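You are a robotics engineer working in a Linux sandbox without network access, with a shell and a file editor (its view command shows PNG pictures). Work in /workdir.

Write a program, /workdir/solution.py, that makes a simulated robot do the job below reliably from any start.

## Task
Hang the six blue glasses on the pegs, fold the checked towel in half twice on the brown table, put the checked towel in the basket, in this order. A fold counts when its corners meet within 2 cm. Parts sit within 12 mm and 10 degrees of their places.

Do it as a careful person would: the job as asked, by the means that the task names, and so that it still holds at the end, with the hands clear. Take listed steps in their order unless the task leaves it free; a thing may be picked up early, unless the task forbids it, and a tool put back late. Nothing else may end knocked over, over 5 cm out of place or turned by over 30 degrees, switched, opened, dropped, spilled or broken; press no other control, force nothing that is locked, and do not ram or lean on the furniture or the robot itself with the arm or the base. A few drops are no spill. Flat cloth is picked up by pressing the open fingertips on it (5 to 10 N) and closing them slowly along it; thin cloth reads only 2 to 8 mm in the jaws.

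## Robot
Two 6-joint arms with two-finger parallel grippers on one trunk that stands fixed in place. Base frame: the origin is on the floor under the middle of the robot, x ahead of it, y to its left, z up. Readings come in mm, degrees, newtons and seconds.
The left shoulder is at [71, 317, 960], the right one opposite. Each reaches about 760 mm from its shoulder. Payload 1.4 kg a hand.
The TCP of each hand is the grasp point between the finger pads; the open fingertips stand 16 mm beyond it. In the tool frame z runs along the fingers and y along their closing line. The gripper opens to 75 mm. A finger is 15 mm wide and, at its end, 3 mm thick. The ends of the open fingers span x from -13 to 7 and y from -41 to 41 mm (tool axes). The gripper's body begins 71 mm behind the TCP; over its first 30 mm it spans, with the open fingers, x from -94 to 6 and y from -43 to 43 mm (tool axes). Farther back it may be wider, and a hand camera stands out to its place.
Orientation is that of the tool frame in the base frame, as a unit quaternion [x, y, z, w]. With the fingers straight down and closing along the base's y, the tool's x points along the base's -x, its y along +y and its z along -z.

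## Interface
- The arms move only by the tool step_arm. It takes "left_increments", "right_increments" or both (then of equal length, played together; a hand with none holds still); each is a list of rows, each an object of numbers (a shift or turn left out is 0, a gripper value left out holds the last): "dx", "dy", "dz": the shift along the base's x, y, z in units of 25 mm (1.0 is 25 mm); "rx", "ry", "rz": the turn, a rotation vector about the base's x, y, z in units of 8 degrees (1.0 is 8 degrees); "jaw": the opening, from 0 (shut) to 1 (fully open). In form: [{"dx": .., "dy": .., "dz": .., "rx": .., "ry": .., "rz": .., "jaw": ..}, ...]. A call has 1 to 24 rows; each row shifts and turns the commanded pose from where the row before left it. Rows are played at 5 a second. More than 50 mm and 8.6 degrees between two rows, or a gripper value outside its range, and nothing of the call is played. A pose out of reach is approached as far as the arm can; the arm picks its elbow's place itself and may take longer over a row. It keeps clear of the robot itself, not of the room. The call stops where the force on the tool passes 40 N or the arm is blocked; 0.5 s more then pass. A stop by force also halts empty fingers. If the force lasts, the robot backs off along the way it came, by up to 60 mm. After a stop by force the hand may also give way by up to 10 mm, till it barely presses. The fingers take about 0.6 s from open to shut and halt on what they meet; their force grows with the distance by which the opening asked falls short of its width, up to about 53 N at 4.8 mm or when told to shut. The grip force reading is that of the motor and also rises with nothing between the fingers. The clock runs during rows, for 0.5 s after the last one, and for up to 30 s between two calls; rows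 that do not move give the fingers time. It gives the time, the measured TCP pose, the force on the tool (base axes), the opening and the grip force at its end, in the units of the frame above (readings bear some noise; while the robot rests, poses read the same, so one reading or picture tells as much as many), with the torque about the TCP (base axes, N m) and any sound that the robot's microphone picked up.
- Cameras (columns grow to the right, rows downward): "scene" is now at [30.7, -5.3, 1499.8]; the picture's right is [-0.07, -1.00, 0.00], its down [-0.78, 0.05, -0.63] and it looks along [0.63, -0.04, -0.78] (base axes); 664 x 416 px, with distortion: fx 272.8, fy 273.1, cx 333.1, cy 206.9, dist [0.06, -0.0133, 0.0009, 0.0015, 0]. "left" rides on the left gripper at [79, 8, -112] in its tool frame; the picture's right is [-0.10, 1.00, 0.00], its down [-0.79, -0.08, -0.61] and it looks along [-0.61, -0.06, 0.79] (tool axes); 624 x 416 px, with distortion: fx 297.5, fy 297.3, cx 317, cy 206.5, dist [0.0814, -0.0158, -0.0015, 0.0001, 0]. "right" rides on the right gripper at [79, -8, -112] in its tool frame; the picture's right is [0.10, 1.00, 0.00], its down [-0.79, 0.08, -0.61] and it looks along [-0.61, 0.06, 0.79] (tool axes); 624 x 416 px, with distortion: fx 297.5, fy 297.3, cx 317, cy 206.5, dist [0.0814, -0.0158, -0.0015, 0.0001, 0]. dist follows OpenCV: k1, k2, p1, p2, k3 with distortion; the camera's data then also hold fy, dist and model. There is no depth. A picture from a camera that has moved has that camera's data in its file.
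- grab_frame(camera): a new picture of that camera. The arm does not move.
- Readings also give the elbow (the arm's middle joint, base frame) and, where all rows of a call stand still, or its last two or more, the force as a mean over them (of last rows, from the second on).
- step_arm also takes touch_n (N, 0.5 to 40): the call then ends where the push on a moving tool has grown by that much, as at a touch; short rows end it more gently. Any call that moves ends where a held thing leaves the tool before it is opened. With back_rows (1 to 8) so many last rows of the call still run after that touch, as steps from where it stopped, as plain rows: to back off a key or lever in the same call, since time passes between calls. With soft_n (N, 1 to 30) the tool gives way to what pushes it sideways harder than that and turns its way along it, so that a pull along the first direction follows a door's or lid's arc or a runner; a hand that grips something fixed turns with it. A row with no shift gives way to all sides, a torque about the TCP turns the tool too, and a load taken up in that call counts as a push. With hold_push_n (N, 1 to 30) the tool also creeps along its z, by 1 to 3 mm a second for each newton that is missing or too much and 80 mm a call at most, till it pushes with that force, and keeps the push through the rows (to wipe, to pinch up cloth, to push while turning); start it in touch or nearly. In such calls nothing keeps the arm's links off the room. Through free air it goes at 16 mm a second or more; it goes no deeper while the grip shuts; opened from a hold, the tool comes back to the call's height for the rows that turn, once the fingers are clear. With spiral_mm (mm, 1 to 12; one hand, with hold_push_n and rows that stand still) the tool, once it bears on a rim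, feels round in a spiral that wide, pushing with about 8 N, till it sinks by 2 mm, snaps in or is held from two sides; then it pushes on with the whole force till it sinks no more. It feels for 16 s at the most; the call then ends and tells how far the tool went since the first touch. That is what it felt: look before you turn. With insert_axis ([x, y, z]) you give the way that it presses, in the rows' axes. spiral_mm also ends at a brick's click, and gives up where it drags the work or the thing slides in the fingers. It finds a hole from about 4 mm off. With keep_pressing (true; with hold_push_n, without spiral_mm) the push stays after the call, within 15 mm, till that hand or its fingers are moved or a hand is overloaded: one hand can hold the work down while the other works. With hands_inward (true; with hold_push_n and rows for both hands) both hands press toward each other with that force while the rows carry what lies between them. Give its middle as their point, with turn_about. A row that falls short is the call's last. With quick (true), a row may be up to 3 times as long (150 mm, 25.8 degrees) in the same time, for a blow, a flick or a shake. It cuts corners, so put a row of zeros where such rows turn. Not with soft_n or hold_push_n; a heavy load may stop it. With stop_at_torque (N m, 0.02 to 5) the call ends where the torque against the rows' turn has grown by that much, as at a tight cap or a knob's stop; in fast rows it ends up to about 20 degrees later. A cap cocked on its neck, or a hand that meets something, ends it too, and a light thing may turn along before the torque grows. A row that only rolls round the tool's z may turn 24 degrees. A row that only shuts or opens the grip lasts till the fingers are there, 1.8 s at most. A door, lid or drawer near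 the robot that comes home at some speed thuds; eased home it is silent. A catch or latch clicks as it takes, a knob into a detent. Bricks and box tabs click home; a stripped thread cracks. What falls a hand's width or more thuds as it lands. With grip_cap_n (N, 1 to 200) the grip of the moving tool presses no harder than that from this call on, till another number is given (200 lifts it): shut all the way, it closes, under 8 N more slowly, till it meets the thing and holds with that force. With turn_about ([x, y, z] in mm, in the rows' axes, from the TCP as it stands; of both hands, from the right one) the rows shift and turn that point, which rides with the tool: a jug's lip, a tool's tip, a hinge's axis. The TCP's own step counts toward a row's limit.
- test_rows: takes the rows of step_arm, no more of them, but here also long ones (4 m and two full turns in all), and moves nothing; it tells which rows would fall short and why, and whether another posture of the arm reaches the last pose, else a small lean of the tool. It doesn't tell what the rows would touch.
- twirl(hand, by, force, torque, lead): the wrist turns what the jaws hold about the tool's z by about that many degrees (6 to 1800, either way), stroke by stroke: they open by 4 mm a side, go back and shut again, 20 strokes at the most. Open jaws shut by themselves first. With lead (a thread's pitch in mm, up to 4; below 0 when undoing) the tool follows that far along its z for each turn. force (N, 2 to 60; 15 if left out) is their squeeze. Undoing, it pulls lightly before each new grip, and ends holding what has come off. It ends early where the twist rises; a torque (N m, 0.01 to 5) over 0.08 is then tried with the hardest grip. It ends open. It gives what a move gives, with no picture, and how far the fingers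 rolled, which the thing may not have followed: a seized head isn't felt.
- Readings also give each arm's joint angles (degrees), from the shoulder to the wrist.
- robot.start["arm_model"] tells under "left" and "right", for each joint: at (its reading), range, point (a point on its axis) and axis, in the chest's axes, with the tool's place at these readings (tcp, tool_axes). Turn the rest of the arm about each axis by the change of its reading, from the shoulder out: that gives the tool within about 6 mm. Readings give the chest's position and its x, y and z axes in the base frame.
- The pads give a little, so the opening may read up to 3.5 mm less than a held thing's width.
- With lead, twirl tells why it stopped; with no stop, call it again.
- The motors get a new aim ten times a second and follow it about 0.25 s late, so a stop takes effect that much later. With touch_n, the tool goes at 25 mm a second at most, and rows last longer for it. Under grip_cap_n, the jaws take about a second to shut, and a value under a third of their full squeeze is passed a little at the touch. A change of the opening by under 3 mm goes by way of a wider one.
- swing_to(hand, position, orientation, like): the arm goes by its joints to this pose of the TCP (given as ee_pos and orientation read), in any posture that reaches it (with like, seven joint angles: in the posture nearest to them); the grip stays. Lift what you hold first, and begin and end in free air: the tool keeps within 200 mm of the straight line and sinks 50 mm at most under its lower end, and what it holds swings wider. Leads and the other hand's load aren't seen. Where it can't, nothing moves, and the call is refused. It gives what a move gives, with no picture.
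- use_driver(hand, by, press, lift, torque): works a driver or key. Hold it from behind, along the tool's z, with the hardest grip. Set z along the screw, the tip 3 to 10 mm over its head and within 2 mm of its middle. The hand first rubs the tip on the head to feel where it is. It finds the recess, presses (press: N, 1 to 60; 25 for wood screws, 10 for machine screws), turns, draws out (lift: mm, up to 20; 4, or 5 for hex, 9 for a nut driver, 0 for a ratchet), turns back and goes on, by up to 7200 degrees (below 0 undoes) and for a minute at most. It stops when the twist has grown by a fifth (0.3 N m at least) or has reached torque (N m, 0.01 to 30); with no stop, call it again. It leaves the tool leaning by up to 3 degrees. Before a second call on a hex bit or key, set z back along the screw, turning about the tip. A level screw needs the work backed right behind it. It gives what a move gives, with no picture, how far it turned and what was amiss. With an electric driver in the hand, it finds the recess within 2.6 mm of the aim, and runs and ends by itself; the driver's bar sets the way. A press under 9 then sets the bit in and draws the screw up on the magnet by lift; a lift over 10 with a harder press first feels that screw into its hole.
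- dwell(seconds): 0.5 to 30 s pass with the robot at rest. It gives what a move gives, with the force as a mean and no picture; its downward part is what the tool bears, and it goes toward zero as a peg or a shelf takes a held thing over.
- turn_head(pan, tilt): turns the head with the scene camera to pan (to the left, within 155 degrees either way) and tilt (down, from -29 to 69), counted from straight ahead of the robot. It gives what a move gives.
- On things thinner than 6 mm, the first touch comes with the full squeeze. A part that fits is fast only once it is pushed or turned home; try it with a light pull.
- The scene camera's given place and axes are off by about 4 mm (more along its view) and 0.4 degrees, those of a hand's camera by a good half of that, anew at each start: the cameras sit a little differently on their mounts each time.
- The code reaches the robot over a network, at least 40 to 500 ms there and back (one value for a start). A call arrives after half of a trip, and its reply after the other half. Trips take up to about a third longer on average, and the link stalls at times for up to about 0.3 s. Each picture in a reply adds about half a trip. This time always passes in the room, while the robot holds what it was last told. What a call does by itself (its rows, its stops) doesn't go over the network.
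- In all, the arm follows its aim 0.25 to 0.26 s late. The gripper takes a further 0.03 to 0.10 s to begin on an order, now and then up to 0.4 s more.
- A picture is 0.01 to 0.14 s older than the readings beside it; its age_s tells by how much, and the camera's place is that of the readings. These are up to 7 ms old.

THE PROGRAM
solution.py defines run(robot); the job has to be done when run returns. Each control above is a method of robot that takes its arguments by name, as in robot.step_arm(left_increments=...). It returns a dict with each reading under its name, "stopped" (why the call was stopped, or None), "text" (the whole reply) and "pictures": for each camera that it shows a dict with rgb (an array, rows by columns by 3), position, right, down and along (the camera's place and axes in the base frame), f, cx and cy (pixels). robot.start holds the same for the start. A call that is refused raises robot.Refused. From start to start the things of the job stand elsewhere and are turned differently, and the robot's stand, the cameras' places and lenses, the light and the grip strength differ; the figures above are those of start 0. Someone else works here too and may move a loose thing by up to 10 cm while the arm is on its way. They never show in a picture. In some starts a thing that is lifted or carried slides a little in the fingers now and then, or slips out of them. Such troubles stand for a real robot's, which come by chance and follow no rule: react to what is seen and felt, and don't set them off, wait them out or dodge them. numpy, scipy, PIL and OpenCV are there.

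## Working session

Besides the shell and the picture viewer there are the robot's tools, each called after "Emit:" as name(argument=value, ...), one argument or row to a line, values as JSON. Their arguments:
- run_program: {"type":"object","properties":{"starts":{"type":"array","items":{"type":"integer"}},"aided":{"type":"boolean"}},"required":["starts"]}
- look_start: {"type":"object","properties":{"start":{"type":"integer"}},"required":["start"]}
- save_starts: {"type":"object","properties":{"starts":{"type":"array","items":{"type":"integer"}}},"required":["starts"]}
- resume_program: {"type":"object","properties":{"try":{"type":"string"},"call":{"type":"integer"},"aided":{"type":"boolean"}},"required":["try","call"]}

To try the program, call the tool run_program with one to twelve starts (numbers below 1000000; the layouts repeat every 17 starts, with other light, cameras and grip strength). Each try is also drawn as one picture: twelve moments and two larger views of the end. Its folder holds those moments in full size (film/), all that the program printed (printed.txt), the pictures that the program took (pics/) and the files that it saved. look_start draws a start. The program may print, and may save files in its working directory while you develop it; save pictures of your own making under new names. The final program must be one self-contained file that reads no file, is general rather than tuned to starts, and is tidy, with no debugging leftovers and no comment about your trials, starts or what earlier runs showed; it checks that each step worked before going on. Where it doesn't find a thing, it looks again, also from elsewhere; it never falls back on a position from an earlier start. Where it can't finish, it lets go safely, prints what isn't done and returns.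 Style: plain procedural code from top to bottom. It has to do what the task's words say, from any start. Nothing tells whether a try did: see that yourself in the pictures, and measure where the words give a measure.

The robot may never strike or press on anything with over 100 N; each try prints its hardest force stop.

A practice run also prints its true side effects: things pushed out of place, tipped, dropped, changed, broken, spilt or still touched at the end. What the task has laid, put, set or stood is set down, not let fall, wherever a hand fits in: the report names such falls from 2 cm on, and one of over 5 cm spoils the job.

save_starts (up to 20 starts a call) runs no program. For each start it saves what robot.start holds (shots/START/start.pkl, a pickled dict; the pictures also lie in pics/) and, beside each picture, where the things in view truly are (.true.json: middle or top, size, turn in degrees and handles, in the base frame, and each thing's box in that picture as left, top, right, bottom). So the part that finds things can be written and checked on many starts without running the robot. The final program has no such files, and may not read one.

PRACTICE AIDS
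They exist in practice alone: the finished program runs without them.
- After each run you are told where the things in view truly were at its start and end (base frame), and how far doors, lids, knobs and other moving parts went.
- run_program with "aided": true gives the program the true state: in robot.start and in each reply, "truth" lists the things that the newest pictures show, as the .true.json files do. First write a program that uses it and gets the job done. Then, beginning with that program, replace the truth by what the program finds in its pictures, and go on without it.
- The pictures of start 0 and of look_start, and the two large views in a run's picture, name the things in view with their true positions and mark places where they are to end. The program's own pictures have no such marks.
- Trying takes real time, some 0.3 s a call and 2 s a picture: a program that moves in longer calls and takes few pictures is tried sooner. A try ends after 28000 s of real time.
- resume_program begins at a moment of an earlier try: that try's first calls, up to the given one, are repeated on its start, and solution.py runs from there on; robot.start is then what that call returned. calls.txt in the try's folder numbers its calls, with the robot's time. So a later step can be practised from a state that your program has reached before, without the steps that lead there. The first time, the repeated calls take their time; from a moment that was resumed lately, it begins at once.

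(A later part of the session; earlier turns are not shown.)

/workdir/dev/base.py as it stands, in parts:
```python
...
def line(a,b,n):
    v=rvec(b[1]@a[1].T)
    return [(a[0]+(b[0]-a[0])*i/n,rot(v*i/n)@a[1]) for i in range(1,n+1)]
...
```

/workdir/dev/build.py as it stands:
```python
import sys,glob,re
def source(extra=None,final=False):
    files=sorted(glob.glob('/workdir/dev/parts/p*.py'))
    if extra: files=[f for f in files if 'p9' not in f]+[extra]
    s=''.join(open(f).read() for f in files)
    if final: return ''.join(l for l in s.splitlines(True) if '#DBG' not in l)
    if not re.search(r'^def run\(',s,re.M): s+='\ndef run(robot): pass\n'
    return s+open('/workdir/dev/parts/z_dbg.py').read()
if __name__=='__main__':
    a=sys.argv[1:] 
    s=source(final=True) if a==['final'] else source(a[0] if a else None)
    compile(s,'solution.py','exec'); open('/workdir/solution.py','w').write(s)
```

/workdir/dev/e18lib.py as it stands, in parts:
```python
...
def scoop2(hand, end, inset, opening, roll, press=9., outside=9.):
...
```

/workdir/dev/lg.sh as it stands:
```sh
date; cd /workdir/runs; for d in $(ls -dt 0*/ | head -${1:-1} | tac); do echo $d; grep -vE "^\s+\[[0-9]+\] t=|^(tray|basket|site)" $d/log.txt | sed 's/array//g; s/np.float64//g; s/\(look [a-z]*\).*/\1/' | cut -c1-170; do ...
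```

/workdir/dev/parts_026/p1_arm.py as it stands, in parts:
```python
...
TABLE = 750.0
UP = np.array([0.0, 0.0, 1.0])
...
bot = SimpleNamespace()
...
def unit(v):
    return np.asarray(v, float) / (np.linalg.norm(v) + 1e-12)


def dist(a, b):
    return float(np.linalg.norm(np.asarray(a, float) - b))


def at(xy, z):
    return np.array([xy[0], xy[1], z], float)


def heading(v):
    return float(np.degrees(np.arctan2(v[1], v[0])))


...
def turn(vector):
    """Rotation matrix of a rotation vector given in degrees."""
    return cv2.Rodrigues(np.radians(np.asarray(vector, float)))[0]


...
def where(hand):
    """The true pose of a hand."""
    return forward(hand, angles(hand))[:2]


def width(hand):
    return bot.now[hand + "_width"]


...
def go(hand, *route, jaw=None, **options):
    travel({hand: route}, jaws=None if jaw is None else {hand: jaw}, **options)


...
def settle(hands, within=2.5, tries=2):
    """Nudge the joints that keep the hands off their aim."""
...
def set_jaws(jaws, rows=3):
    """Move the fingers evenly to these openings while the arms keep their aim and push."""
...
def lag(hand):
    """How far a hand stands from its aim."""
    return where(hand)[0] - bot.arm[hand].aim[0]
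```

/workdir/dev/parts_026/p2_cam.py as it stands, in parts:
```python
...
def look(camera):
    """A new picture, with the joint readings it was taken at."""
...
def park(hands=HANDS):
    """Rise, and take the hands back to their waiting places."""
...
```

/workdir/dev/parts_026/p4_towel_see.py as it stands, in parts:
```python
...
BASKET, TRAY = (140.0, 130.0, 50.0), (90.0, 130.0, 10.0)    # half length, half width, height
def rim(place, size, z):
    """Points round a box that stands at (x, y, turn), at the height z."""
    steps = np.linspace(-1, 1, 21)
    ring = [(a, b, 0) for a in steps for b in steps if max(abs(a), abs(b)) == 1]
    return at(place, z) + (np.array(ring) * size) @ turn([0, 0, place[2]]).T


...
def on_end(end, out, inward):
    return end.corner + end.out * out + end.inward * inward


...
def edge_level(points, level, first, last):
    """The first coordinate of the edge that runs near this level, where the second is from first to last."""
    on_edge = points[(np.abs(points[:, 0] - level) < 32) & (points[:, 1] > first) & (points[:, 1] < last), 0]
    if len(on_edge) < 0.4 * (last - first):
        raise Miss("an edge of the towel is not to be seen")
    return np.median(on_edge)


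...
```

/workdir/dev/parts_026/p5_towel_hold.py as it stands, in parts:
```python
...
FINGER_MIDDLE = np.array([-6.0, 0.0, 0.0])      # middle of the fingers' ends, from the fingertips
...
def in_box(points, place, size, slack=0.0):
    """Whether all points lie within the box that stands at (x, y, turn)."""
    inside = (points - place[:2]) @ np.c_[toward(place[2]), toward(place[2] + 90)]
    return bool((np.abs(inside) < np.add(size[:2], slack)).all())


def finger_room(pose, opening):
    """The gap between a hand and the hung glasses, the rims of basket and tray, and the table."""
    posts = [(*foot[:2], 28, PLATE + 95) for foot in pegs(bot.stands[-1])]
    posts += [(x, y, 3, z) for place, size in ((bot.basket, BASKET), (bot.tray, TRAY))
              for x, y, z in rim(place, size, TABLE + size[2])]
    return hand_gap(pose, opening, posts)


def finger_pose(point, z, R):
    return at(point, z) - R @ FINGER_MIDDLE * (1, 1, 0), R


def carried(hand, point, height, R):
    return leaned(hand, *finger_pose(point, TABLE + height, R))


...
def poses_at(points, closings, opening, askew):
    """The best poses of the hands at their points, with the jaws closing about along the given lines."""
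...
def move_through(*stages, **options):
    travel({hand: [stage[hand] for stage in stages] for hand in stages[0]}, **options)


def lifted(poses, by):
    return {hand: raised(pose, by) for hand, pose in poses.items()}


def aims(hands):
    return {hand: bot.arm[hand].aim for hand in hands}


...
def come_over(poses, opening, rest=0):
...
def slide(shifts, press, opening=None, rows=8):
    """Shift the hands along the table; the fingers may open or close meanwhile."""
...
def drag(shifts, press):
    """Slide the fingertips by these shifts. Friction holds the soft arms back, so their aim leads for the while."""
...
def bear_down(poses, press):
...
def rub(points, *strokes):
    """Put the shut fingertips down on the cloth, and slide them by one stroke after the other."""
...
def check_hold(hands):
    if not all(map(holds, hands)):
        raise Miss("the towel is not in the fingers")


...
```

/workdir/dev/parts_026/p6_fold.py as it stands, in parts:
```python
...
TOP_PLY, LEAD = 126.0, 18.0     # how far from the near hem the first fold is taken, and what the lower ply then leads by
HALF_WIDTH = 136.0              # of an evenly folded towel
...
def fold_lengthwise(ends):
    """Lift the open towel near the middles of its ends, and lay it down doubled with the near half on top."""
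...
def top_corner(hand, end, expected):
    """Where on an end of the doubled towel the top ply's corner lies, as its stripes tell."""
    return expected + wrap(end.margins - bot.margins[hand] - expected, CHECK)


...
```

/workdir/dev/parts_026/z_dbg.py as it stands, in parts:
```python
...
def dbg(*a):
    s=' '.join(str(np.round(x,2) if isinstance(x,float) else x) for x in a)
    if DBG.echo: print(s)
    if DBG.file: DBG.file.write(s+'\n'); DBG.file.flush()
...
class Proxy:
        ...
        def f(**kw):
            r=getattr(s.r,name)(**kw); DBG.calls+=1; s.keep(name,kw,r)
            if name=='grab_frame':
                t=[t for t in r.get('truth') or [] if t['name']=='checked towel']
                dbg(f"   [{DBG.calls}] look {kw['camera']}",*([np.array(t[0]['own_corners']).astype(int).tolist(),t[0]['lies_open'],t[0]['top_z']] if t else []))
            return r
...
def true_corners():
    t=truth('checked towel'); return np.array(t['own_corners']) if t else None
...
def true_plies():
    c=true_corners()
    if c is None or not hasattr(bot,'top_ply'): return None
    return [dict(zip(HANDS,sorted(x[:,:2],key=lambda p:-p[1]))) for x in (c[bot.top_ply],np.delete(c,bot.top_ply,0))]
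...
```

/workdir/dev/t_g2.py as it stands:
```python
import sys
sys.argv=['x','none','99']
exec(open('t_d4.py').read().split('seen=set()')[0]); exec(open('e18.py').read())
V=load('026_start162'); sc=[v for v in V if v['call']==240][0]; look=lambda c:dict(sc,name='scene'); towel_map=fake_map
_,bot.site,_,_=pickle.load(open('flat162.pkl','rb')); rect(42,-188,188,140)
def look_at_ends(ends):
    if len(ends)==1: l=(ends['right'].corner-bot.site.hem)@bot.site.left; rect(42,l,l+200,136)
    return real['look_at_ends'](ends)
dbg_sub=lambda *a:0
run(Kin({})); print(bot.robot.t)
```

```bash
cd /workdir/runs; for d in 025_start* 026_start*; do if grep -q "SUB FOLD2" $d/log.txt 2>/dev/null; then echo "== $d"; grep -E "^(VARIANT (inset|release|strip|lay)|scoop left|pull|SUB (scooped|pulled|down|opened|swept|FOLD2)|PAD|OFFSETS)" $d/log.txt | sed 's/array//g; s/np.float64//g' | cut -c1-190 | awk '/VARIANT/{printf "%s; ", $0; next} {print}' ; fi; done | head -120
```

```text
== 026_start150
OFFSETS {'left': ([-14.4,   2.2]), 'right': ([-0.4,  0.7])} true {'left': ([-3.9, 10.2]), 'right': ([18.2, -4.1])} low moved {'left': ([ 1., -2.]), 'right': ([-6.5,  7.1])}
OFFSETS {'left': ([-10.6,   4.2]), 'right': ([-0. , -0.1])} true {'left': ([0.3, 9. ]), 'right': ([18.2, -4.5])} low moved {'left': ([ 1.9, -3.1]), 'right': ([-6.4,  7.2])}
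OFFSETS {'left': ([-7.6,  3.2]), 'right': ([-0.6,  0.3])} true {'left': ([3.4, 6.7]), 'right': ([17.2, -5.6])} low moved {'left': ([ 1.8, -3.2]), 'right': ([-6.4,  7.2])}
VARIANT inset 35; VARIANT release 12; VARIANT strip roll 4; scoop left az -5.0 tilt 0.0 {'left': [[21, 3], [18, -3]]}
SUB scooped [[19, 373, 4], [32, 39, 45], [36, 24, 30], [4, 370, 1]] spread 349 top 795.0
pull 68.8 gap 50.46
SUB pulled [[19, 2, 5], [31, 346, 66], [23, 357, 50], [9, 0, 1]] spread 357 top 816.0
VARIANT lay (60, 40); SUB down [[-16, -43, 6], [0, -4, 40], [8, 8, 26], [-26, -44, 1]] spread 63 top 790.0
SUB opened [[-16, -44, 5], [-4, -39, 29], [8, -20, 21], [-26, -44, 1]] spread 41 top 790.0
SUB swept [[-16, -44, 3], [-10, -48, 7], [2, -33, 17], [-27, -44, 1]] spread 30 top 792.0
SUB FOLD2 [[19, 1, 4], [25, -3, 8], [36, 14, 19], [8, 0, 1]] spread 31 top 791.0
PAD margins [-10.4  -5.2] ear 0.78
SUB scooped [[10, 196, 4], [14, 190, 7], [23, 168, 19], [-2, 193, 1]] spread 35 top 790.0
== 026_start151
OFFSETS {'left': ([-0.5,  3.6]), 'right': ([-6.3, -1.3])} true {'left': ([12.3, -5.4]), 'right': ([-2.7,  5.2])} low moved {'left': ([-2.5,  9.2]), 'right': ([ 0.9, -2.1])}
OFFSETS {'left': ([-0.2,  2.9]), 'right': ([-5.9, -1.1])} true {'left': ([14.2, -3.4]), 'right': ([-1.7,  6.1])} low moved {'left': ([-5.4,  7.2]), 'right': ([-0.1, -2. ])}
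VARIANT inset 35; VARIANT release 20; VARIANT strip roll 2; scoop left az 2.25 tilt 0.0 {'left': [[7, 5], [22, 2]]}
SUB scooped [[36, 36, 43], [14, 368, 3], [18, 377, 5], [13, 26, 20]] spread 351 top 793.0
pull 65.95 gap 29.05
SUB pulled [[16, 378, 64], [6, 31, 3], [45, -9, 5], [-10, 334, 1]] spread 388 top 814.0
VARIANT lay (22, 40); SUB down [[1, 4, 44], [-28, -14, 2], [9, -53, 5], [-44, 183, 6]] spread 242 top 795.0
SUB opened [[4, -12, 31], [-28, -14, 1], [9, -53, 5], [-44, 184, 7]] spread 243 top 793.0
SUB swept [[-5, -30, 25], [-28, -14, 2], [9, -53, 5], [-44, 184, 7]] spread 243 top 793.0
SUB FOLD2 [[29, 13, 25], [6, 30, 2], [45, -9, 5], [-16, 228, 7]] spread 243 top 793.0
== 026_start155
OFFSETS {'left': ([0.1, 7.2]), 'right': ([-7.1, -7.1])} true {'left': ([16.3,  9.1]), 'right': ([ 5.7, -6.3])} low moved {'left': ([-8.2,  0.3]), 'right': ([-3.8,  4.2])}
OFFSETS {'left': ([1.4, 5. ]), 'right': ([-4.5, -5.1])} true {'left': ([16.4,  8. ]), 'right': ([ 5.9, -4.5])} low moved {'left': ([-8.2,  0.4]), 'right': ([-3.9,  4.3])}
VARIANT inset 35; VARIANT release 20; VARIANT strip roll 4; scoop left az 3.37 tilt 0.0 {'left': [[7, 1], [23, 9]]}
SUB scooped [[8, 368, 5], [33, 34, 39], [15, 31, 31], [9, 364, 13]] spread 338 top 789.0
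pull 80.7 gap 62.14
SUB pulled [[18, 4, 6], [19, 352, 62], [1, 352, 55], [19, 4, 13]] spread 348 top 812.0
VARIANT lay (60, 0); SUB down [[-16, -39, 6], [4, 2, 41], [-8, 8, 34], [-15, -39, 13]] spread 48 top 791.0
SUB opened [[-16, -39, 6], [5, -26, 35], [-17, -14, 29], [-15, -39, 13]] spread 25 top 790.0
SUB swept [[-16, -39, 6], [5, -25, 36], [-17, -13, 31], [-15, -39, 13]] spread 26 top 790.0
SUB FOLD2 [[18, 4, 6], [36, 11, 29], [11, 24, 21], [19, 4, 13]] spread 27 top 792.0
PAD margins [ 1.  -7.6] ear 4.55
SUB scooped [[10, 200, 4], [27, 192, 27], [2, 177, 14], [10, 201, 12]] spread 31 top 793.0
== 026_start156
OFFSETS {'left': ([-0.2, -0.2]), 'right': ([-1.3,  1.4])} true {'left': ([14.1, -1. ]), 'right': ([0.1, 1. ])} low moved {'left': ([-4.6,  7.4]), 'right': ([ 1.1, -1.2])}
VARIANT inset 62; VARIANT release 12; VARIANT strip roll 4; scoop left az 3.96 tilt 0.0 {'left': [[23, 6], [9, 7]]}
SUB scooped [[27, 30, 21], [10, 367, 2], [13, 30, 22], [15, 377, 1]] spread 346 top 786.0
pull 38.86 gap 56.14
SUB pulled [[2, 364, 44], [3, 8, 2], [-14, 358, 52], [10, -4, 1]] spread 368 top 810.0
VARIANT lay (22, 40); SUB down [[-37, -5, 8], [-59, -36, 3], [-49, -16, 21], [-52, -47, 2]] spread 45 top 787.0
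SUB opened [[-36, -12, 21], [-59, -36, 3], [-48, -26, 19], [-52, -47, 1]] spread 39 top 787.0
SUB swept [[-30, -27, 25], [-59, -36, 3], [-49, -28, 16], [-52, -47, 1]] spread 30 top 787.0
SUB FOLD2 [[30, 19, 24], [3, 7, 3], [12, 16, 16], [10, -4, 1]] spread 31 top 787.0
PAD margins [-11.2 -16.3] ear 4.02
SUB scooped [[36, 49, 52], [2, 41, 34], [12, 60, 45], [6, 34, 33]] spread 35 top 802.0
OFFSETS {'left': ([13.2, -5.5]), 'right': ([-15.9,   1.9])} true {'left': ([-13. ,   4.5]), 'right': ([-0.4, -2. ])} low moved {'left': ([0., 0.]), 'right': ([-1.2, -0.8])}
== 026_start157
OFFSETS {'left': ([-11.2,   0.7]), 'right': ([-1.7,  2.3])} true {'left': ([3., 4.]), 'right': ([14.6,  5.9])} low moved {'left': ([-1.,  0.]), 'right': ([-1.6,  1.2])}
OFFSETS {'left': ([-5.6, -2.2]), 'right': ([-0.1,  1.2])} true {'left': ([ 8. , -0.4]), 'right': ([14.8,  3.8])} low moved {'left': ([-1. ,  0.1]), 'right': ([-1.6,  1.2])}
VARIANT inset 62; VARIANT release 20; VARIANT strip roll 4; scoop left az -3.01 tilt 0.0 {'left': [[21, 3], [29, 2]]}
SUB scooped [[17, 358, 7], [45, 8, 28], [4, 370, 1], [31, 4, 21]] spread 366 top 786.0
pull 124.37 gap 16.8
SUB pulled [[30, 7, 7], [30, 368, 38], [19, -7, 1], [16, 365, 26]] spread 375 top 807.0
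VARIANT lay (22, 40); SUB down [[-33, -37, 10], [-32, -4, 16], [-43, -51, 1], [-32, -13, 7]] spread 48 top 793.0
SUB opened [[-34, -37, 10], [-20, -50, 8], [-44, -51, 1], [-31, -14, 6]] spread 39 top 787.0
SUB swept [[-34, -37, 11], [-20, -50, 9], [-44, -51, 1], [-31, -14, 6]] spread 39 top 787.0
SUB FOLD2 [[28, 8, 11], [42, -5, 9], [18, -7, 1], [30, 31, 6]] spread 39 top 787.0
PAD margins [-15.4  -2.4] ear 0.67
== 026_start161
OFFSETS {'left': ([ 2.4, -4. ]), 'right': ([0.9, 4.6])} true {'left': ([15.,  0.]), 'right': ([9.6, 6.7])} low moved {'left': ([-4.2,  1.3]), 'right': ([3., 2.])}
VARIANT inset 62; VARIANT release 12; VARIANT strip roll 4; scoop left az 0.0 tilt 0.0 {'left': [[27, 3], [12, 3]]}
SUB scooped [[11, 353, 13], [34, 34, 46], [5, 369, 1], [31, 11, 19]] spread 359 top 796.0
pull 51.05 gap 43.95
SUB pulled [[21, 16, 14], [14, 341, 70], [18, -3, 1], [-3, 361, 40]] spread 364 top 820.0
VARIANT lay (22, 40); SUB down [[-41, -30, 15], [-18, -11, 38], [-44, -48, 1], [-36, -13, 12]] spread 45 top 792.0
SUB opened [[-41, -30, 15], [-21, -26, 30], [-44, -48, 1], [-38, -13, 8]] spread 35 top 786.0
SUB swept [[-41, -31, 12], [-23, -38, 8], [-44, -48, 1], [-38, -16, 7]] spread 32 top 781.0
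SUB FOLD2 [[21, 15, 13], [39, 8, 7], [18, -3, 1], [24, 29, 7]] spread 32 top 781.0
PAD margins [-10.5  -3.3] ear 2.53
== 026_start162
OFFSETS {'left': ([-1. ,  5.3]), 'right': ([-0.3,  3.3])} true {'left': ([8.9, 1.9]), 'right': ([15. , -2.3])} low moved {'left': ([-11. ,   4.9]), 'right': ([-12.8,  -2. ])}
VARIANT inset 62; VARIANT release 12; VARIANT strip roll 4; scoop left az -0.75 tilt 0.0 {'left': [[-2, 3], [7, 5]]}
SUB scooped [[-2, 375, 13], [10, 25, 33], [-16, 377, 1], [2, 21, 29]] spread 356 top 785.0
pull 89.65 gap 5.35
SUB pulled [[12, 5, 13], [15, 363, 51], [-2, 2, 1], [7, 363, 47]] spread 361 top 806.0
VARIANT lay (60, 0); SUB down [[-49, -40, 14], [-36, -20, 26], [-64, -42, 1], [-55, -7, 16]] spread 36 top 808.0
SUB opened [[-50, -40, 14], [-38, -32, 9], [-64, -42, 1], [-58, -9, 4]] spread 34 top 800.0
SUB swept [[-50, -40, 14], [-38, -32, 9], [-64, -42, 1], [-58, -9, 4]] spread 34 top 800.0
SUB FOLD2 [[12, 5, 13], [24, 13, 8], [-2, 3, 1], [3, 36, 4]] spread 33 top 799.0
PAD margins [-17.1   2.4] ear 7.14
```

```bash
cd /workdir/dev; cat e18lib.py; cat mk.sh lg.sh; sed -n 1,60p e17lib.py | head -40
```

```text
import os, shutil
def quick_strip(robot, top_ply):
    global TOP_PLY
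    dbg_restore(robot,'026_start162',227); bot.folds=bot.set_back=0; bot.dice=np.random.default_rng(0); bot.edge=191.; TOP_PLY=top_ply
    ends,bot.site,bot.tray,bot.basket=pickle.load(open('/workdir/dev/flat162.pkl','rb'))
    fold_lengthwise(ends)
    rough={h:SimpleNamespace(corner=on_site(42,SIDES[h]*188),out=bot.site.out,inward=-SIDES[h]*bot.site.left) for h in HANDS}
    ends=look_at_ends(rough)
    for h,e in ends.items(): dbg('strip',h,'stripes',wrap(e.margins-bot.margins[h],CHECK),'breadth',edge_level(e.line,140,40,110))
    dbg_sub('strip',ends['right'])
    return ends

def scoop2(hand, end, inset, opening, roll, press=9., outside=9.):
    point = on_end(end, inset, opening / 2 - outside)
    R = poses_at({hand: point}, {hand: end.inward}, opening, 30)[hand][1]
    inward = unit(R[:2, 1]) * np.sign(R[:2, 1] @ end.inward)
    pose = finger_pose(point, TABLE, turn(np.cross(at(inward, 0), UP) * roll) @ R)
    come_over({hand: pose}, opening)
    pinch({hand: pose}, {hand: inward * (opening / 2 + 6)}, press)
    dbg_sub("scooped", end); look(hand)
    return R, opening - outside

def iron(hand, end, inset, R, press=6., start=62):
    pose = finger_pose(on_end(end, inset, start), TABLE + 8, R)
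    go(hand, raised(pose, 45), jaw=0, step=25)
    go(hand, raised(pose, 14), pose, step=8)
    follow({hand: [pose] * 3}, push={hand: -UP * press})
    slide({hand: -end.inward * 36}, press, 72, rows=9)
    move_through(lifted(aims([hand]), 40), step=14)
    dbg_sub(f"ironed {inset}", end)

def fold_p(ends, inset=45, opening=60., roll=3, height=14, short=8, bow=0, sweep=55, top=125, lanes=(25, 105)):
    park(["right"])
    source, target = ends["left"], ends["right"]
    R, flap = scoop2("left", source, inset, opening, roll)
    start = on_end(source, inset, flap)
    gap = np.linalg.norm(rim(bot.basket, BASKET, 0)[:, :2] - on_end(target, inset, 0), axis=1).min()
    pull = np.clip(max(95 - gap, -130 - target.corner[1]), 15, 130)
    while pull > 15 and finger_room(carried("left", start - source.inward * pull, 50, R), 0) < 12:
        pull -= 10
    start = start - source.inward * pull
    go("left", carried("left", start, 45, R), step=12, rest=1)
    check_hold(["left"])
    target.corner = target.corner + target.inward * (pull + 5)
    target = look_at_ends({"right": target})["right"]
    park(["right"])
    R = turn([0, 0, heading(target.out) - heading(source.out)]) @ R
    goal = on_end(target, inset, flap + short)
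    dbg_sub("pulled", target)
    go("left", *[carried("left", start + (goal - start) * share + target.out * bow * b, h, R)
                 for share, h, b in ((0.22, 0.6 * top, 0), (0.5, top, 0.5), (0.85, 0.62 * top, 1))], carried("left", goal, height + 14, R), step=15, rest=2)
    settle(["left"], within=3, tries=1)
    go("left", carried("left", goal, height, R), step=6, rest=1)
    dbg_sub("down", target); look("left")
    set_jaws({"left": 16}, rows=3)
    slide({"left": -target.inward * 15}, 0, 46, rows=4)
    dbg_sub("opened", target)
    slide({"left": -target.inward * sweep}, 0)
    dbg_sub("swept", target)
    move_through(lifted(aims(["left"]), 45), step=18)
    dbg_sub("FOLD2", target); look("left")
    for lane in lanes: iron("left", target, lane, R)
    bot.folds = 2
    park(["left"])
    return look_at_ends({"right": target})["right"]

def basket_open(end, inset=45, opening=60., roll=5, height=80):
    R, flap = scoop2("right", end, inset, opening, roll)
    start, tail = on_end(end, inset, flap), LONG / 2 - flap
    way, out = toward(bot.basket[2] - 90), toward(bot.basket[2])
    R = turn([0, 0, heading(out) - heading(end.out)]) @ R
    wall = bot.basket[:2] - way * 126
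    wall = wall + out * np.clip((start - wall) @ out, -55, 10)
    goal = wall + way * (tail + 36)
    frame = SimpleNamespace(corner=goal + way * flap - out * inset, out=out, inward=-way)
    go("right", carried("right", start - end.inward * 30, height, R), *[carried("right", wall + way * along, h, R) for along, h in ((0, height), (90, height - 8), (tail + 45, 50))], step=14, rest=1)
    dbg_sub("over", frame); look("right")
    pose = carried("right", goal, FLOOR + 8, R)
    go("right", raised(pose, 12), pose, step=8)
    follow({"right": [pose] * 2}, push={"right": -UP * 4})
    slide({"right": way * 24}, 4, 52, rows=7)
    dbg_sub("opened", frame)
    move_through(lifted(aims(["right"]), 30), lifted(aims(["right"]), 100), step=18)
    dbg_sub("BASKET", frame); look("right")
    park(); look("scene")

def wide_pinch(hand, point, closing, frame, opening=75., press=9., rows=16):
    poses = poses_at({hand: point}, {hand: closing}, opening, 30)
    dbg('wide', hand, point, 'tilt', np.degrees(np.arccos(min(1, -poses[hand][1][2, 2]))))
    come_over(poses, opening)
    bear_down(poses, press)
    slide({hand: np.zeros(2)}, press, opening=0, rows=rows)
    dbg_sub('closed', frame)
    follow({hand: [raised(bot.arm[hand].aim, by) for by in (0, 0, 3, 8, 16, 24, 24)]})
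    dbg('PINCH', width(hand)); dbg_sub('pinched', frame); look(hand)
    return poses[hand][1]

def fold_c(ends, inset=68, hand='left', **how):
    park([OTHER[hand]])
    out = unit(sum(e.out for e in ends.values())); left = np.array([-out[1], out[0]])
    hem = sum(e.corner for e in ends.values()) / 2
    frame = SimpleNamespace(corner=hem, out=out, inward=left)
    dbg_sub('before', frame)
    point = hem + out * inset
    R = wide_pinch(hand, point, left, frame, **how)
    def pose(aside, height): return carried(hand, point + left * aside, height, R)
    go(hand, pose(0, 90), step=16, rest=1)
    dbg_sub('half', frame); look('scene')
    go(hand, pose(0, 185), pose(125, 175), step=16, rest=3)
    dbg_sub('hangs', frame); look('scene')
    go(hand, pose(15, 92), pose(-80, 34), pose(-100, 14), step=14, rest=2)
    dbg_sub('down', frame)
    set_jaws({hand: 40}, rows=4)
    withdraw([hand])
    dbg_sub('FOLD2', frame); look(hand)
    bot.folds = 2
    park(); look('scene')
    return SimpleNamespace(corner=hem - left * 125, out=out, inward=left)

def basket_c(end, inward=50, inset=68, height=75, **how):
    start = on_end(end, inset, inward)
    R = wide_pinch('right', start, end.inward, end, **how)
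    way, out = toward(bot.basket[2] - 90), toward(bot.basket[2])
    wall = bot.basket[:2] - way * 126
    go("right", carried("right", start - end.inward * 10, height, R), *[carried("right", wall + way * along, h, R) for along, h in ((0, height + 10), (90, height), (190, 50), (185, 20))], step=14, rest=1)
    dbg_sub('down', end)
    set_jaws({'right': 50}, rows=4); withdraw(['right'])
    dbg_sub('BASKET', end); look('right'); park(); look('scene')
(cat e18lib.py; echo; echo "def run(robot):"; echo "$1" | sed 's/^/    /') > e18.py; python3 build.py e18.py
date; cd /workdir/runs; for d in $(ls -dt 0*/ | head -${1:-1} | tac); do echo $d; grep -vE "^\s+\[[0-9]+\] t=|^(tray|basket|site)" $d/log.txt | sed 's/array//g; s/np.float64//g; s/\(look [a-z]*\).*/\1/' | cut -c1-170; done

def resume_at(run,call,folds):
    dbg_restore(bot_robot[0],run,call); bot.folds=folds; bot.set_back=0; bot.dice=np.random.default_rng(0); bot.edge=191.
    if os.path.exists(f'/workdir/runs/{run}/state.pkl'): vars(bot).update(pickle.load(open(f'/workdir/runs/{run}/state.pkl','rb')))
import os, shutil
bot_robot=[None]
def keep_state(run):
    pickle.dump({k:getattr(bot,k) for k in ('margins','top_ply','tray') if hasattr(bot,k)},open('state.pkl','wb'))
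    shutil.copy(f'/workdir/runs/{run}/mark_glasses.pkl','mark_glasses.pkl')

def fold_middle(ends, opening=36, outside=8, tilt=40, az=(92, 70), way=-1, roll=3, press=9., run_up=45, lead=0):
    out = unit(sum(e.out for e in ends.values())); left = np.array([-out[1], out[0]])
    hem = sum(e.corner for e in ends.values()) / 2
    half = dist(*(e.corner for e in ends.values())) / 2
    breadth = np.mean([edge_level(e.line, 140, 40, 110) for e in ends.values()])
    hem = hem + left * lead
    frame = SimpleNamespace(corner=hem, out=out, inward=left)
    levels, inwards = {'left': breadth, 'right': 0.0}, {'left': -1, 'right': 1}
    axes = {h: tool(heading(out) - SIDES[h] * a, tilt) for h, a in zip(HANDS, az)}
    closing = {h: unit(R[:2, 1]) * np.sign(R[:2, 1] @ out) * inwards[h] for h, R in axes.items()}
    def pins(): return {h: hem + out * (levels[h] + inwards[h] * (opening - outside)) for h in HANDS}
    def poses(): return {h: finger_pose(pin - closing[h] * opening / 2, TABLE, turn(np.cross(at(closing[h], 0), UP) * roll) @ axes[h]) for h, pin in pins().items()}
    dbg('G', hem, breadth, half, 'gap', clearance(poses()), [finger_room(p, opening) for p in poses().values()], [finger_room(backed(p), opening) for p in poses().values()])
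    dbg_sub('before', frame)
    come_over(poses(), opening, rest=2)
    for h in HANDS:
        t = towel_map(look(h), hem, 220, 1.0, 0, z=TABLE + 4)
        line, seen = outline(t)
        try:
            level = edge_level((line[seen] - hem) @ np.c_[out, left], levels[h], -25, 25)
            n, mark = stripes(t, hem + out * breadth / 2, left)
            dbg('level', h, levels[h], level, 'stripe', (mark - hem - out * breadth / 2) @ n)
            levels[h] = level
        except Miss as m: dbg('no level', h, m)
    pinch(poses(), {h: closing[h] * (opening / 2 + 3) for h in HANDS}, press)
    dbg_sub('scooped', frame); look('left'); look('right')
    start = aims(HANDS)
    def stage(aside, height):
        return {h: (at(p[:2] + left * aside * way - out * inwards[h] * 2, TABLE + height), R) for h, (p, R) in start.items()}
    move_through(stage(0, half * 0.6), stage(0, half + 25), step=16, rest=2)
```

```bash
cd /workdir/dev; cat >> e18lib.py <<'EOF'

def ply_gap(hand, end, expected):
    top = top_corner(hand, end, expected)
    low = np.array([0, edge_level(end.line[:, ::-1], 0, max(top[0] - 9, 3), top[0] - 4) if top[0] > 11 else 0])
    t = true_plies(); A = np.c_[end.out, end.inward]
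    dbg('GAP', hand, 'top', top, 'low', low, 'true top', (t[0][hand] - end.corner) @ A, 'low', (t[1][hand] - end.corner) @ A, 'diff', top - low, 'true', (t[0][hand] - t[1][hand]) @ A)
    return top, low

def true_up2(ends, gain=1.4, tries=3):
    expected = {h: np.array([max(2 * (edge_level(e.line, HALF_WIDTH + LEAD / 2, 40, 110) - HALF_WIDTH), 11), 4]) for h, e in ends.items()}
    for k in range(tries + 1):
        plies = {h: ply_gap(h, e, expected[h]) for h, e in ends.items()}
        off = [h for h, (top, low) in plies.items() if dist(top, low) > 7]
        if not off or k == tries: return ends
        rub({h: on_end(ends[h], *plies[h][0] + (20, 22)) for h in off},
            {h: gain * (on_end(ends[h], *plies[h][1]) - on_end(ends[h], *plies[h][0])) for h in off})
        ends = dict(ends, **look_at_ends({h: ends[h] for h in off}))
        expected = {h: np.array([9, 3]) for h in ends}

def fold_q(ends, inset=45, opening=44., roll=2, height=15, short=4, near=10, sweep=50, top=125, room=50):
    park(["right"])
    source, target = ends["left"], ends["right"]
    R, flap = scoop2("left", source, inset, opening, roll)
    start = on_end(source, inset, flap)
    gap = np.linalg.norm(rim(bot.basket, BASKET, 0)[:, :2] - on_end(target, inset, 0), axis=1).min()
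    pull = np.clip(max(room - gap, -165 - target.corner[1]), 0, 130)
    start = start - source.inward * pull
    dbg('pull', pull, 'gap', gap)
    go("left", carried("left", start, 45, R), carried("left", start + source.inward * 50, 65, R), step=12, rest=1)
    check_hold(["left"])
    target.corner = target.corner + target.inward * pull
    target = look_at_ends({"right": target})["right"]
    dbg_sub("pulled", target)
    target = true_up2({"right": target}, tries=1)["right"]
    park(["right"])
    R = turn([0, 0, heading(target.out) - heading(source.out)]) @ R
    goal = on_end(target, inset - near, flap + short)
    go("left", *[carried("left", start + (goal - start) * share, h, R)
                 for share, h in ((0.5, top), (0.85, 0.62 * top))], carried("left", goal, height + 14, R), step=15, rest=2)
    settle(["left"], within=3, tries=1)
    go("left", carried("left", goal, height, R), step=6, rest=1)
    dbg_sub("down", target); look("left")
    set_jaws({"left": 22}, rows=3)
    dbg_sub("opened", target)
    slide({"left": -target.inward * sweep}, 0)
    dbg_sub("swept", target)
    move_through(lifted(aims(["left"]), 45), step=18)
    dbg_sub("FOLD2", target)
    bot.folds = 2
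    park(["left"])
    return pad_look(target)

def pad_look(end):
    new = look_at_ends({"right": end})["right"]
    dbg('PADLOOK moved', (new.corner - end.corner) @ np.c_[end.out, end.inward], 'margins', new.margins, 'ear', new.ear)
    dbg_sub('pad', new)
    return new

def rel(end):
    c = true_corners(); order = list(bot.top_ply) + [i for i in range(4) if i not in bot.top_ply]
    return (c[order, :2] - end.corner) @ np.c_[end.out, end.inward]

def v_push(end, to, opening=24., press=1.5):
    way = unit(end.out + end.inward)
    point = on_end(end, *to) + way * (opening / 2 - 7)
    start = point - way * (max(to) * 1.4 + 16)
    R = poses_at({'right': start}, {'right': np.array([way[1], -way[0]])}, opening, 30)['right'][1]
    pose = {'right': finger_pose(start, TABLE, R)}
    come_over(pose, opening); bear_down(pose, press)
    dbg_sub('v down', end)
    drag({'right': point - start}, press)
    dbg_sub('v pushed', end); look('right')
    slide({'right': -way * 10}, 0, 40, rows=3)
    move_through(lifted(aims(pose), 45), step=18)
    dbg_sub('v left', end)

def pin_push(end, axis, level, along=15, opening=75., outside=10, press=4., roll=4):
    way, side = (end.inward, end.out) if axis else (end.out, end.inward)
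    point = end.corner + side * along + way * (opening / 2 - outside)
    R = poses_at({'right': point}, {'right': way}, opening, 30)['right'][1]
    inward = unit(R[:2, 1]) * np.sign(R[:2, 1] @ way)
    pose = {'right': finger_pose(point, TABLE, turn(np.cross(at(inward, 0), UP) * roll) @ R)}
    come_over(pose, opening); bear_down(pose, press)
    dbg_sub('p down', end)
    by = outside + level
    slide({'right': inward * by / 2}, press, opening - by, rows=6)
    dbg_sub(f'p pushed {axis} {level:.0f}', end); look('right')
    move_through(lifted(aims(pose), 45), step=10)
    dbg_sub('p left', end)

def pinch_move(end, top, shift, opening=34., press=6.):
    point = on_end(end, *(top + (22, 22))) + unit(shift) * -6
    across = np.array([shift[1], -shift[0]])
    poses = poses_at({'right': point}, {'right': shift}, opening, 45)
    come_over(poses, opening); bear_down(poses, press)
    slide({'right': np.zeros(2)}, press, opening=0)
    dbg_sub('m closed', end)
    p, R = bot.arm['right'].aim
    go('right', (p + UP * 16, R), (p + UP * 16 + at(shift, 0), R), (p + UP * 8 + at(shift, 0), R), step=6)
    dbg('w', width('right')); dbg_sub('m moved', end); look('right')
    slide({'right': np.zeros(2)}, 3, opening + 6, rows=6)
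    dbg_sub('m opened', end)
    move_through(lifted(aims(poses), 45), step=14)
    dbg_sub('m left', end)

def guarded(f, *a, **k):
    try: return f(*a, **k)
    except Miss as m:
        dbg('MISS', f.__name__, m); set_jaws({'right': 44}); park()
EOF
bash mk.sh "end = fold_q(true_up2(quick_strip(robot,126.)))
r = rel(end); guarded(v_push, end, np.maximum(r.max(0), 10))
end = guarded(pad_look, end) or end
r = rel(end); guarded(pin_push, end, 1, max(r[:,1].max(), 12), along=r[:,0].mean()+10)
r = rel(end); guarded(pin_push, end, 0, max(r[:,0].max(), 12), along=r[:,1].mean()+10)
end = guarded(pad_look, end) or end
r = rel(end); s = r[:3].mean(0) - r[3]; guarded(pinch_move, end, r.max(0), -12 * end.inward - 8 * end.out)
end = guarded(pad_look, end) or end
basket_open(end, opening=52.)"; python3 t_g2.py 2>&1 | tail -5
```

```text
w 3.0
ENDS {'right': np.float64(0.8)} {'right': []}
PADLOOK moved [0. 0.] margins [34.4 71. ] ear 0.81
PINCH {'right': 3.0}
228.8
```

Emit:
resume_program(
  try="026_start162",
  call=227,
  aided=true,
)

```text
start 162: the program ran to its end; ended at 557 s after 86 calls; force stops 1, the hardest at 44 N; side effects: towel basket is still touched; picture: runs/030_start162/film.png
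truly, at the start (base frame, mm): 
truly, at the end (base frame, mm): blue glass middle [461.0, 482.0, 805.0], turned -108.0 degrees; blue glass middle [462.0, 407.0, 805.0], turned -95.0 degrees; blue glass middle [464.0, 335.0, 805.0], turned -60.0 degrees; blue glass middle [534.0, 478.0, 805.0], turned -113.0 degrees; blue glass middle [536.0, 410.0, 805.0], turned -80.0 degrees; blue glass middle [537.0, 337.0, 805.0], turned -12.0 degrees; checked towel middle [385.0, -38.0, 754.0], its own corners [[324.0, -134.0, 751.0], [313.0, -116.0, 755.0], [312.0, -122.0, 753.0], [334.0, -137.0, 761.0]], 28% lying open; brown table top [546.0, -193.0, 750.0], turned -90.0 degrees; basket middle [394.0, -251.0, 844.0], turned -94.0 degrees; draining tray middle [308.0, 407.0, 755.0], turned -94.0 degrees; glass stand middle [500.0, 410.0, 787.0], turned -90.0 degrees; microfibre cloth middle [627.0, -421.0, 767.0], its own corners [[519.0, -388.0, 756.0], [626.0, -423.0, 753.0], [676.0, -463.0, 753.0], [629.0, -425.0, 791.0]], 31% lying open
CRASH Miss('stopped in row 1 (right hand): the force on the tool passed its limit at 44 N (the readings ar
```

```bash
cd /workdir/dev; bash lg.sh | grep -v "look \|DRAG"
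```

```text
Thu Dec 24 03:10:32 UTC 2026
030_start162/
PINCH {'left': 2.0, 'right': 2.0}
ENDS {'left': (3.8), 'right': (1.9)} {'left': [[-1, 6], [20, 2]], 'right': [[-1, 0], [22, 5]]}
strip left stripes [-14.2   0.3] breadth 147.28
strip right stripes [-14.   11.1] breadth 146.15
SUB strip [[22, 5, 6], [-1, 0, 1], [9, 373, 9], [30, 374, 3]] spread 377 top 764.0
GAP left top [21.3  0.3] low [0.  1.7] true top [ 25.4 371.3] low [20.1  2.4] diff [21.3 -1.4] true [  5.2 369. ]
GAP right top [21.5 11.1] low [ 0. -1.] true top [-1.1  0.5] low [  8.7 373.3] diff [21.5 12. ] true [  -9.8 -372.8]
ENDS {'left': (1.3), 'right': (6.3)} {'left': [[-3, 4], [7, 6]], 'right': [[-2, 4], [9, 1]]}
GAP left top [7.3 4.1] low [0 0] true top [-13.1 377. ] low [-3.  4.] diff [7.3 4.1] true [-10. 373.]
GAP right top [ 6.  10.2] low [0 0] true top [9.3 0.8] low [ 18.3 374.9] diff [ 6.  10.2] true [  -9.1 -374. ]
ENDS {'left': (2.5), 'right': (6.2)} {'left': [[-1, 3], [0, 5]], 'right': [[-2, 5], [8, 2]]}
GAP left top [0.4 2.6] low [0 0] true top [-12.4 376.4] low [-1.2  3.5] diff [0.4 2.6] true [-11.3 372.9]
GAP right top [ 5.3 11.9] low [0 0] true top [8.  1.9] low [ 13.7 377.1] diff [ 5.3 11.9] true [  -5.6 -375.3]
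ENDS {'right': (9.0)} {'right': [[0, 7], [10, 1]]}
GAP left top [0.4 2.6] low [0 0] true top [-14.1 390.4] low [-4.7 15.4] diff [0.4 2.6] true [ -9.4 375. ]
GAP right top [ 6.6 10.8] low [0 0] true top [10.2  1.2] low [ 17.5 374.9] diff [ 6.6 10.8] true [  -7.3 -373.6]
PINCH {'left': 2.3}
SUB scooped [[-5, 391, 12], [-15, 389, 1], [-3, 32, 32], [-10, 34, 31]] spread 358 top 782.0
pull 35.72 gap 14.28
ENDS {'right': (4.2)} {'right': [[-2, 6], [8, 5]]}
SUB pulled [[8, 5, 12], [-2, 6, 1], [21, 321, 74], [16, 319, 75]] spread 316 top 825.0
GAP right top [ 5.1 11.4] low [0 0] true top [7.5 4.6] low [ 15.9 319.2] diff [ 5.1 11.4] true [  -8.4 -314.6]
ENDS {'right': (6.4)} {'right': [[-3, 8], [8, 3]]}
GAP right top [ 4.8 10.9] low [0 0] true top [7.8 3.5] low [ 20.8 335.7] diff [ 4.8 10.9] true [ -13.  -332.2]
SUB down [[8, 3, 11], [-3, 7, 1], [-7, 33, 23], [-13, 30, 25]] spread 34 top 785.0
SUB opened [[8, 3, 11], [-3, 7, 1], [-10, 29, 18], [-12, 26, 20]] spread 31 top 776.0
SUB swept [[7, 4, 11], [-3, 7, 1], [-12, 26, 5], [-14, 20, 3]] spread 30 top 768.0
SHORT left [ 357.3 -149.5  810. ] 6.61
SUB FOLD2 [[7, 4, 11], [-3, 7, 1], [-12, 26, 5], [-14, 20, 3]] spread 30 top 768.0
ENDS {'right': (13.5)} {'right': [[12, 3], [1, 21], [0, 15], [22, 0]]}
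PADLOOK moved [-15.2   5.5] margins [74.2 53.8] ear 13.49
SUB pad [[22, 0, 11], [12, 3, 1], [1, 21, 5], [0, 15, 3]] spread 30 top 768.0
MISS v_push the fingers met something above the table
CRASH Traceback (most recent call last):
  File "solution.py", line 2198, in guarded
    try: return f(*a, **k)
                ~^^^^^^^^^
  File "solution.py", line 2160, in v_push
    come_over(pose, opening); bear_down(pose, press)
                              ~~~~~~~~~^^^^^^^^^^^^^
  File "solution.py", line 1354, in bear_down
    raise Miss("the fingers met something above the table")
<run_path>.Miss: the fingers met something above the table

During handling of the above exception, another exception occurred:

Traceback (most recent call last):
  File "solution.py", line 2265, in run
    try: _run(Proxy(robot))
         ~~~~^^^^^^^^^^^^^^
  File "solution.py", line 2204, in run
    r = rel(end); guarded(v_push, end, np.maximum(r.max(0), 10))
                  ~~~~~~~^^^^^^^^^^^^^^^^^^^^^^^^^^^^^^^^^^^^^^^
  File "solution.py", line 2200, in guarded
    dbg('MISS', f.__name__, m); set_jaws({'right': 44}); park()
                                ~~~~~~~~^^^^^^^^^^^^^^^
  File "solution.py", line 350, in set_jaws
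    send({hand: [bot.arm[hand].sent + roll for roll in rolls] for hand in jaws}, steps)
    ~~~~^^^^^^^^^^^^^^^^^^^^^^^^^^^^^^^^^^^^^^^^^^^^^^^^^^^^^^^^^^^^^^^^^^^^^^^^^^^^^^^
  File "solution.py", line 247, in send
    raise Miss(bot.now["stopped"] or "an arm fell short of its pose")
<run_path>.Miss: stopped in row 1 (right hand): the force on the tool passed its limit at 44 N (the readings are from after the stop); the commanded pose is now the measu

END real 434.89
```

```bash
cd /workdir/runs/030_start162; tail -30 log.txt | cut -c1-260 | grep -v "^  File\|^    [a-z~^]"; ls pics | tail
```

```text
                ~^^^^^^^^^
                              ~~~~~~~~~^^^^^^^^^^^^^
<run_path>.Miss: the fingers met something above the table

During handling of the above exception, another exception occurred:

Traceback (most recent call last):
<run_path>.Miss: stopped in row 1 (right hand): the force on the tool passed its limit at 44 N (the readings are from after the stop); the commanded pose is now the measured one

END real 434.89
328_left.json
328_left.png
331_right.json
331_right.png
342_right.json
342_right.png
348_left.json
348_left.png
355_right.json
355_right.png
```

View /workdir/runs/030_start162/film.png

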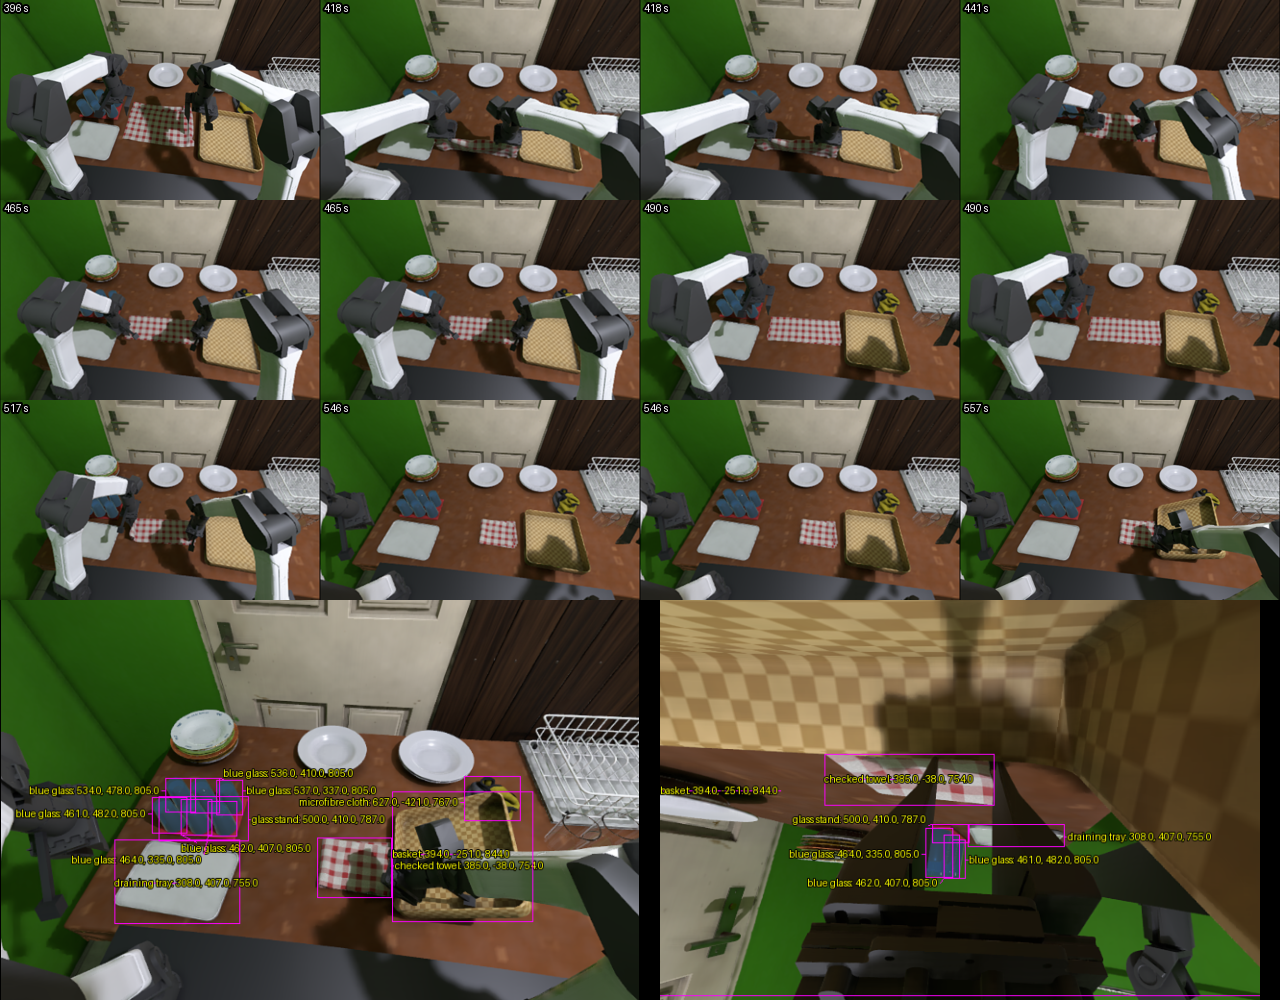

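```bash
cd /workdir/dev; python3 - <<'EOF'
import re
p='parts/p5_towel_hold.py'; s=open(p).read()
s=s.replace('''              for x, y, z in rim(place, size, TABLE + size[2])]
    return hand_gap''','''              for x, y, z in rim(place, size, TABLE + size[2])]
    if not in_box(pose[0][:2], bot.basket, BASKET):
        posts += [(x, y, 60, z + 12) for x, y, z in rim(bot.basket, np.subtract(BASKET, 68), TABLE + BASKET[2])[::3]]
    return hand_gap''')
open(p,'w').write(s)
p='e18lib.py'; s=open(p).read()
s=s.replace("    fold_lengthwise(ends)\n    rough","    look('scene'); fold_lengthwise(ends)\n    rough")
s=s.replace('''pull = np.clip(max(room - gap, -165 - target.corner[1]), 0, 130)''','''pull = np.clip(max(room - gap, -150 - target.corner[1]), 20, 130)''')
s=s.replace('''go("left", carried("left", start, 45, R), carried("left", start + source.inward * 50, 65, R), step=12, rest=1)
''','''go("left", carried("left", start, 24, R), step=12, rest=2)
    tip, axes = where("left"); held = (tip + axes @ FINGER_MIDDLE)[:2]; length = (target.corner - source.corner) @ source.inward; before = target.corner
''')
s=s.replace('''    target = true_up2({"right": target}, tries=1)["right"]
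''','''    dbg('TAUT length', length, 'd', (held - target.corner) @ target.inward, 'moved', (target.corner - before) @ target.inward, 'held out', (held - target.corner) @ target.out)
''')
s=s.replace("for share, h in ((0.5, top), (0.85, 0.62 * top))]","for share, h in ((0.22, 0.6 * top), (0.5, top), (0.85, 0.62 * top))]")
s=s.replace('''        dbg('MISS', f.__name__, m); set_jaws({'right': 44}); park()''','''        dbg('MISS', f.__name__, m); park()''')
s+='''
def top_of(end):
    """truth: the corner of the outer carried ply, and the mean of the others"""
    r = rel(end); k = 2 + int(bot.left_low)
    return r[k], np.delete(r, k, 0).mean(0)

def note_left_low():
    c = true_corners(); low = [i for i in range(4) if i not in bot.top_ply]
    bot.left_low = c[low[1], 1] > c[low[0], 1]

def pinch_move(end, top, shift, opening=34., press=6., depth=(22, 22), lift=16, closing=None, iron=3):
    point = on_end(end, *(top + depth))
    shift = end.out * shift[0] + end.inward * shift[1]
    dbg('PM', top, 'shift', shift @ np.c_[end.out, end.inward], opening, press, depth)
    poses = poses_at({'right': point}, {'right': end.inward if closing is None else closing}, opening, 45)
    come_over(poses, opening); bear_down(poses, press)
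    slide({'right': np.zeros(2)}, press, opening=0)
    dbg_sub('m closed', end)
    p, R = bot.arm['right'].aim
    go('right', (p + UP * (lift + 8), R), (p + UP * (lift + 8) + at(shift, 0), R), (p + UP * 12 + at(shift, 0), R), step=6, rest=1)
    dbg('w', width('right'), 'lag', lag('right')); dbg_sub('m moved', end); look('right')
    if iron:
        go('right', (p + UP * 5 + at(shift, 0), R), step=4)
        slide({'right': np.zeros(2)}, iron, opening + 4, rows=6)
    else:
        set_jaws({'right': opening}, rows=4)
    dbg_sub('m opened', end)
    move_through(lifted(aims(poses), 45), step=14)
    dbg_sub('m left', end)
'''
open(p,'w').write(s)
EOF
bash mk.sh "ends = quick_strip(robot,126.); note_left_low(); dbg('left low', bot.left_low)
end = fold_q(true_up2(ends, gain=1.7, tries=1), near=4, short=-6, room=60)
top, rest = top_of(end); guarded(pinch_move, end, top, rest - top + (0, 14))
end = guarded(pad_look, end) or end
top, rest = top_of(end); guarded(pinch_move, end, top, rest - top, opening=28., press=5., iron=0, closing=end.out)
end = guarded(pad_look, end) or end
r = rel(end); guarded(pin_push, end, 1, max(r[:,1].max(), 12), along=r[:,0].mean()+10)
r = rel(end); guarded(pin_push, end, 0, max(r[:,0].max(), 12), along=r[:,1].mean()+10)
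end = guarded(pad_look, end) or end
basket_open(end, opening=52.)"; python3 t_g2.py 2>&1 | tail -3
```

```text
PADLOOK moved [0. 0.] margins [34.4 71. ] ear 0.81
PINCH {'right': 3.0}
172.09999999999997
```

Emit:
resume_program(
  try="026_start162",
  call=227,
  aided=true,
)

```text
start 162: the program ran to its end; ended at 454 s after 27 calls; force stops 0; side effects: none; picture: runs/031_start162/film.png
truly, at the start (base frame, mm): 
truly, at the end (base frame, mm): blue glass middle [461.0, 482.0, 805.0], turned -108.0 degrees; blue glass middle [462.0, 407.0, 805.0], turned -95.0 degrees; blue glass middle [464.0, 335.0, 805.0], turned -60.0 degrees; blue glass middle [534.0, 478.0, 805.0], turned -113.0 degrees; blue glass middle [536.0, 410.0, 805.0], turned -80.0 degrees; blue glass middle [537.0, 337.0, 805.0], turned -12.0 degrees; checked towel middle [408.0, 59.0, 753.0], its own corners [[344.0, -131.0, 751.0], [323.0, 239.0, 755.0], [338.0, 240.0, 753.0], [368.0, -126.0, 759.0]], 53% lying open; brown table top [546.0, -193.0, 750.0], turned -90.0 degrees; towel basket top [357.0, -297.0, 754.0], turned -92.0 degrees; basket middle [357.0, -297.0, 775.0], turned -92.0 degrees; draining tray middle [308.0, 407.0, 755.0], turned -94.0 degrees; glass stand middle [500.0, 410.0, 787.0], turned -90.0 degrees; microfibre cloth middle [627.0, -421.0, 767.0], its own corners [[519.0, -388.0, 756.0], [626.0, -423.0, 753.0], [676.0, -463.0, 753.0], [629.0, -425.0, 791.0]], 31% lying open
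CRASH Miss('an edge of the towel is not to be seen')
```

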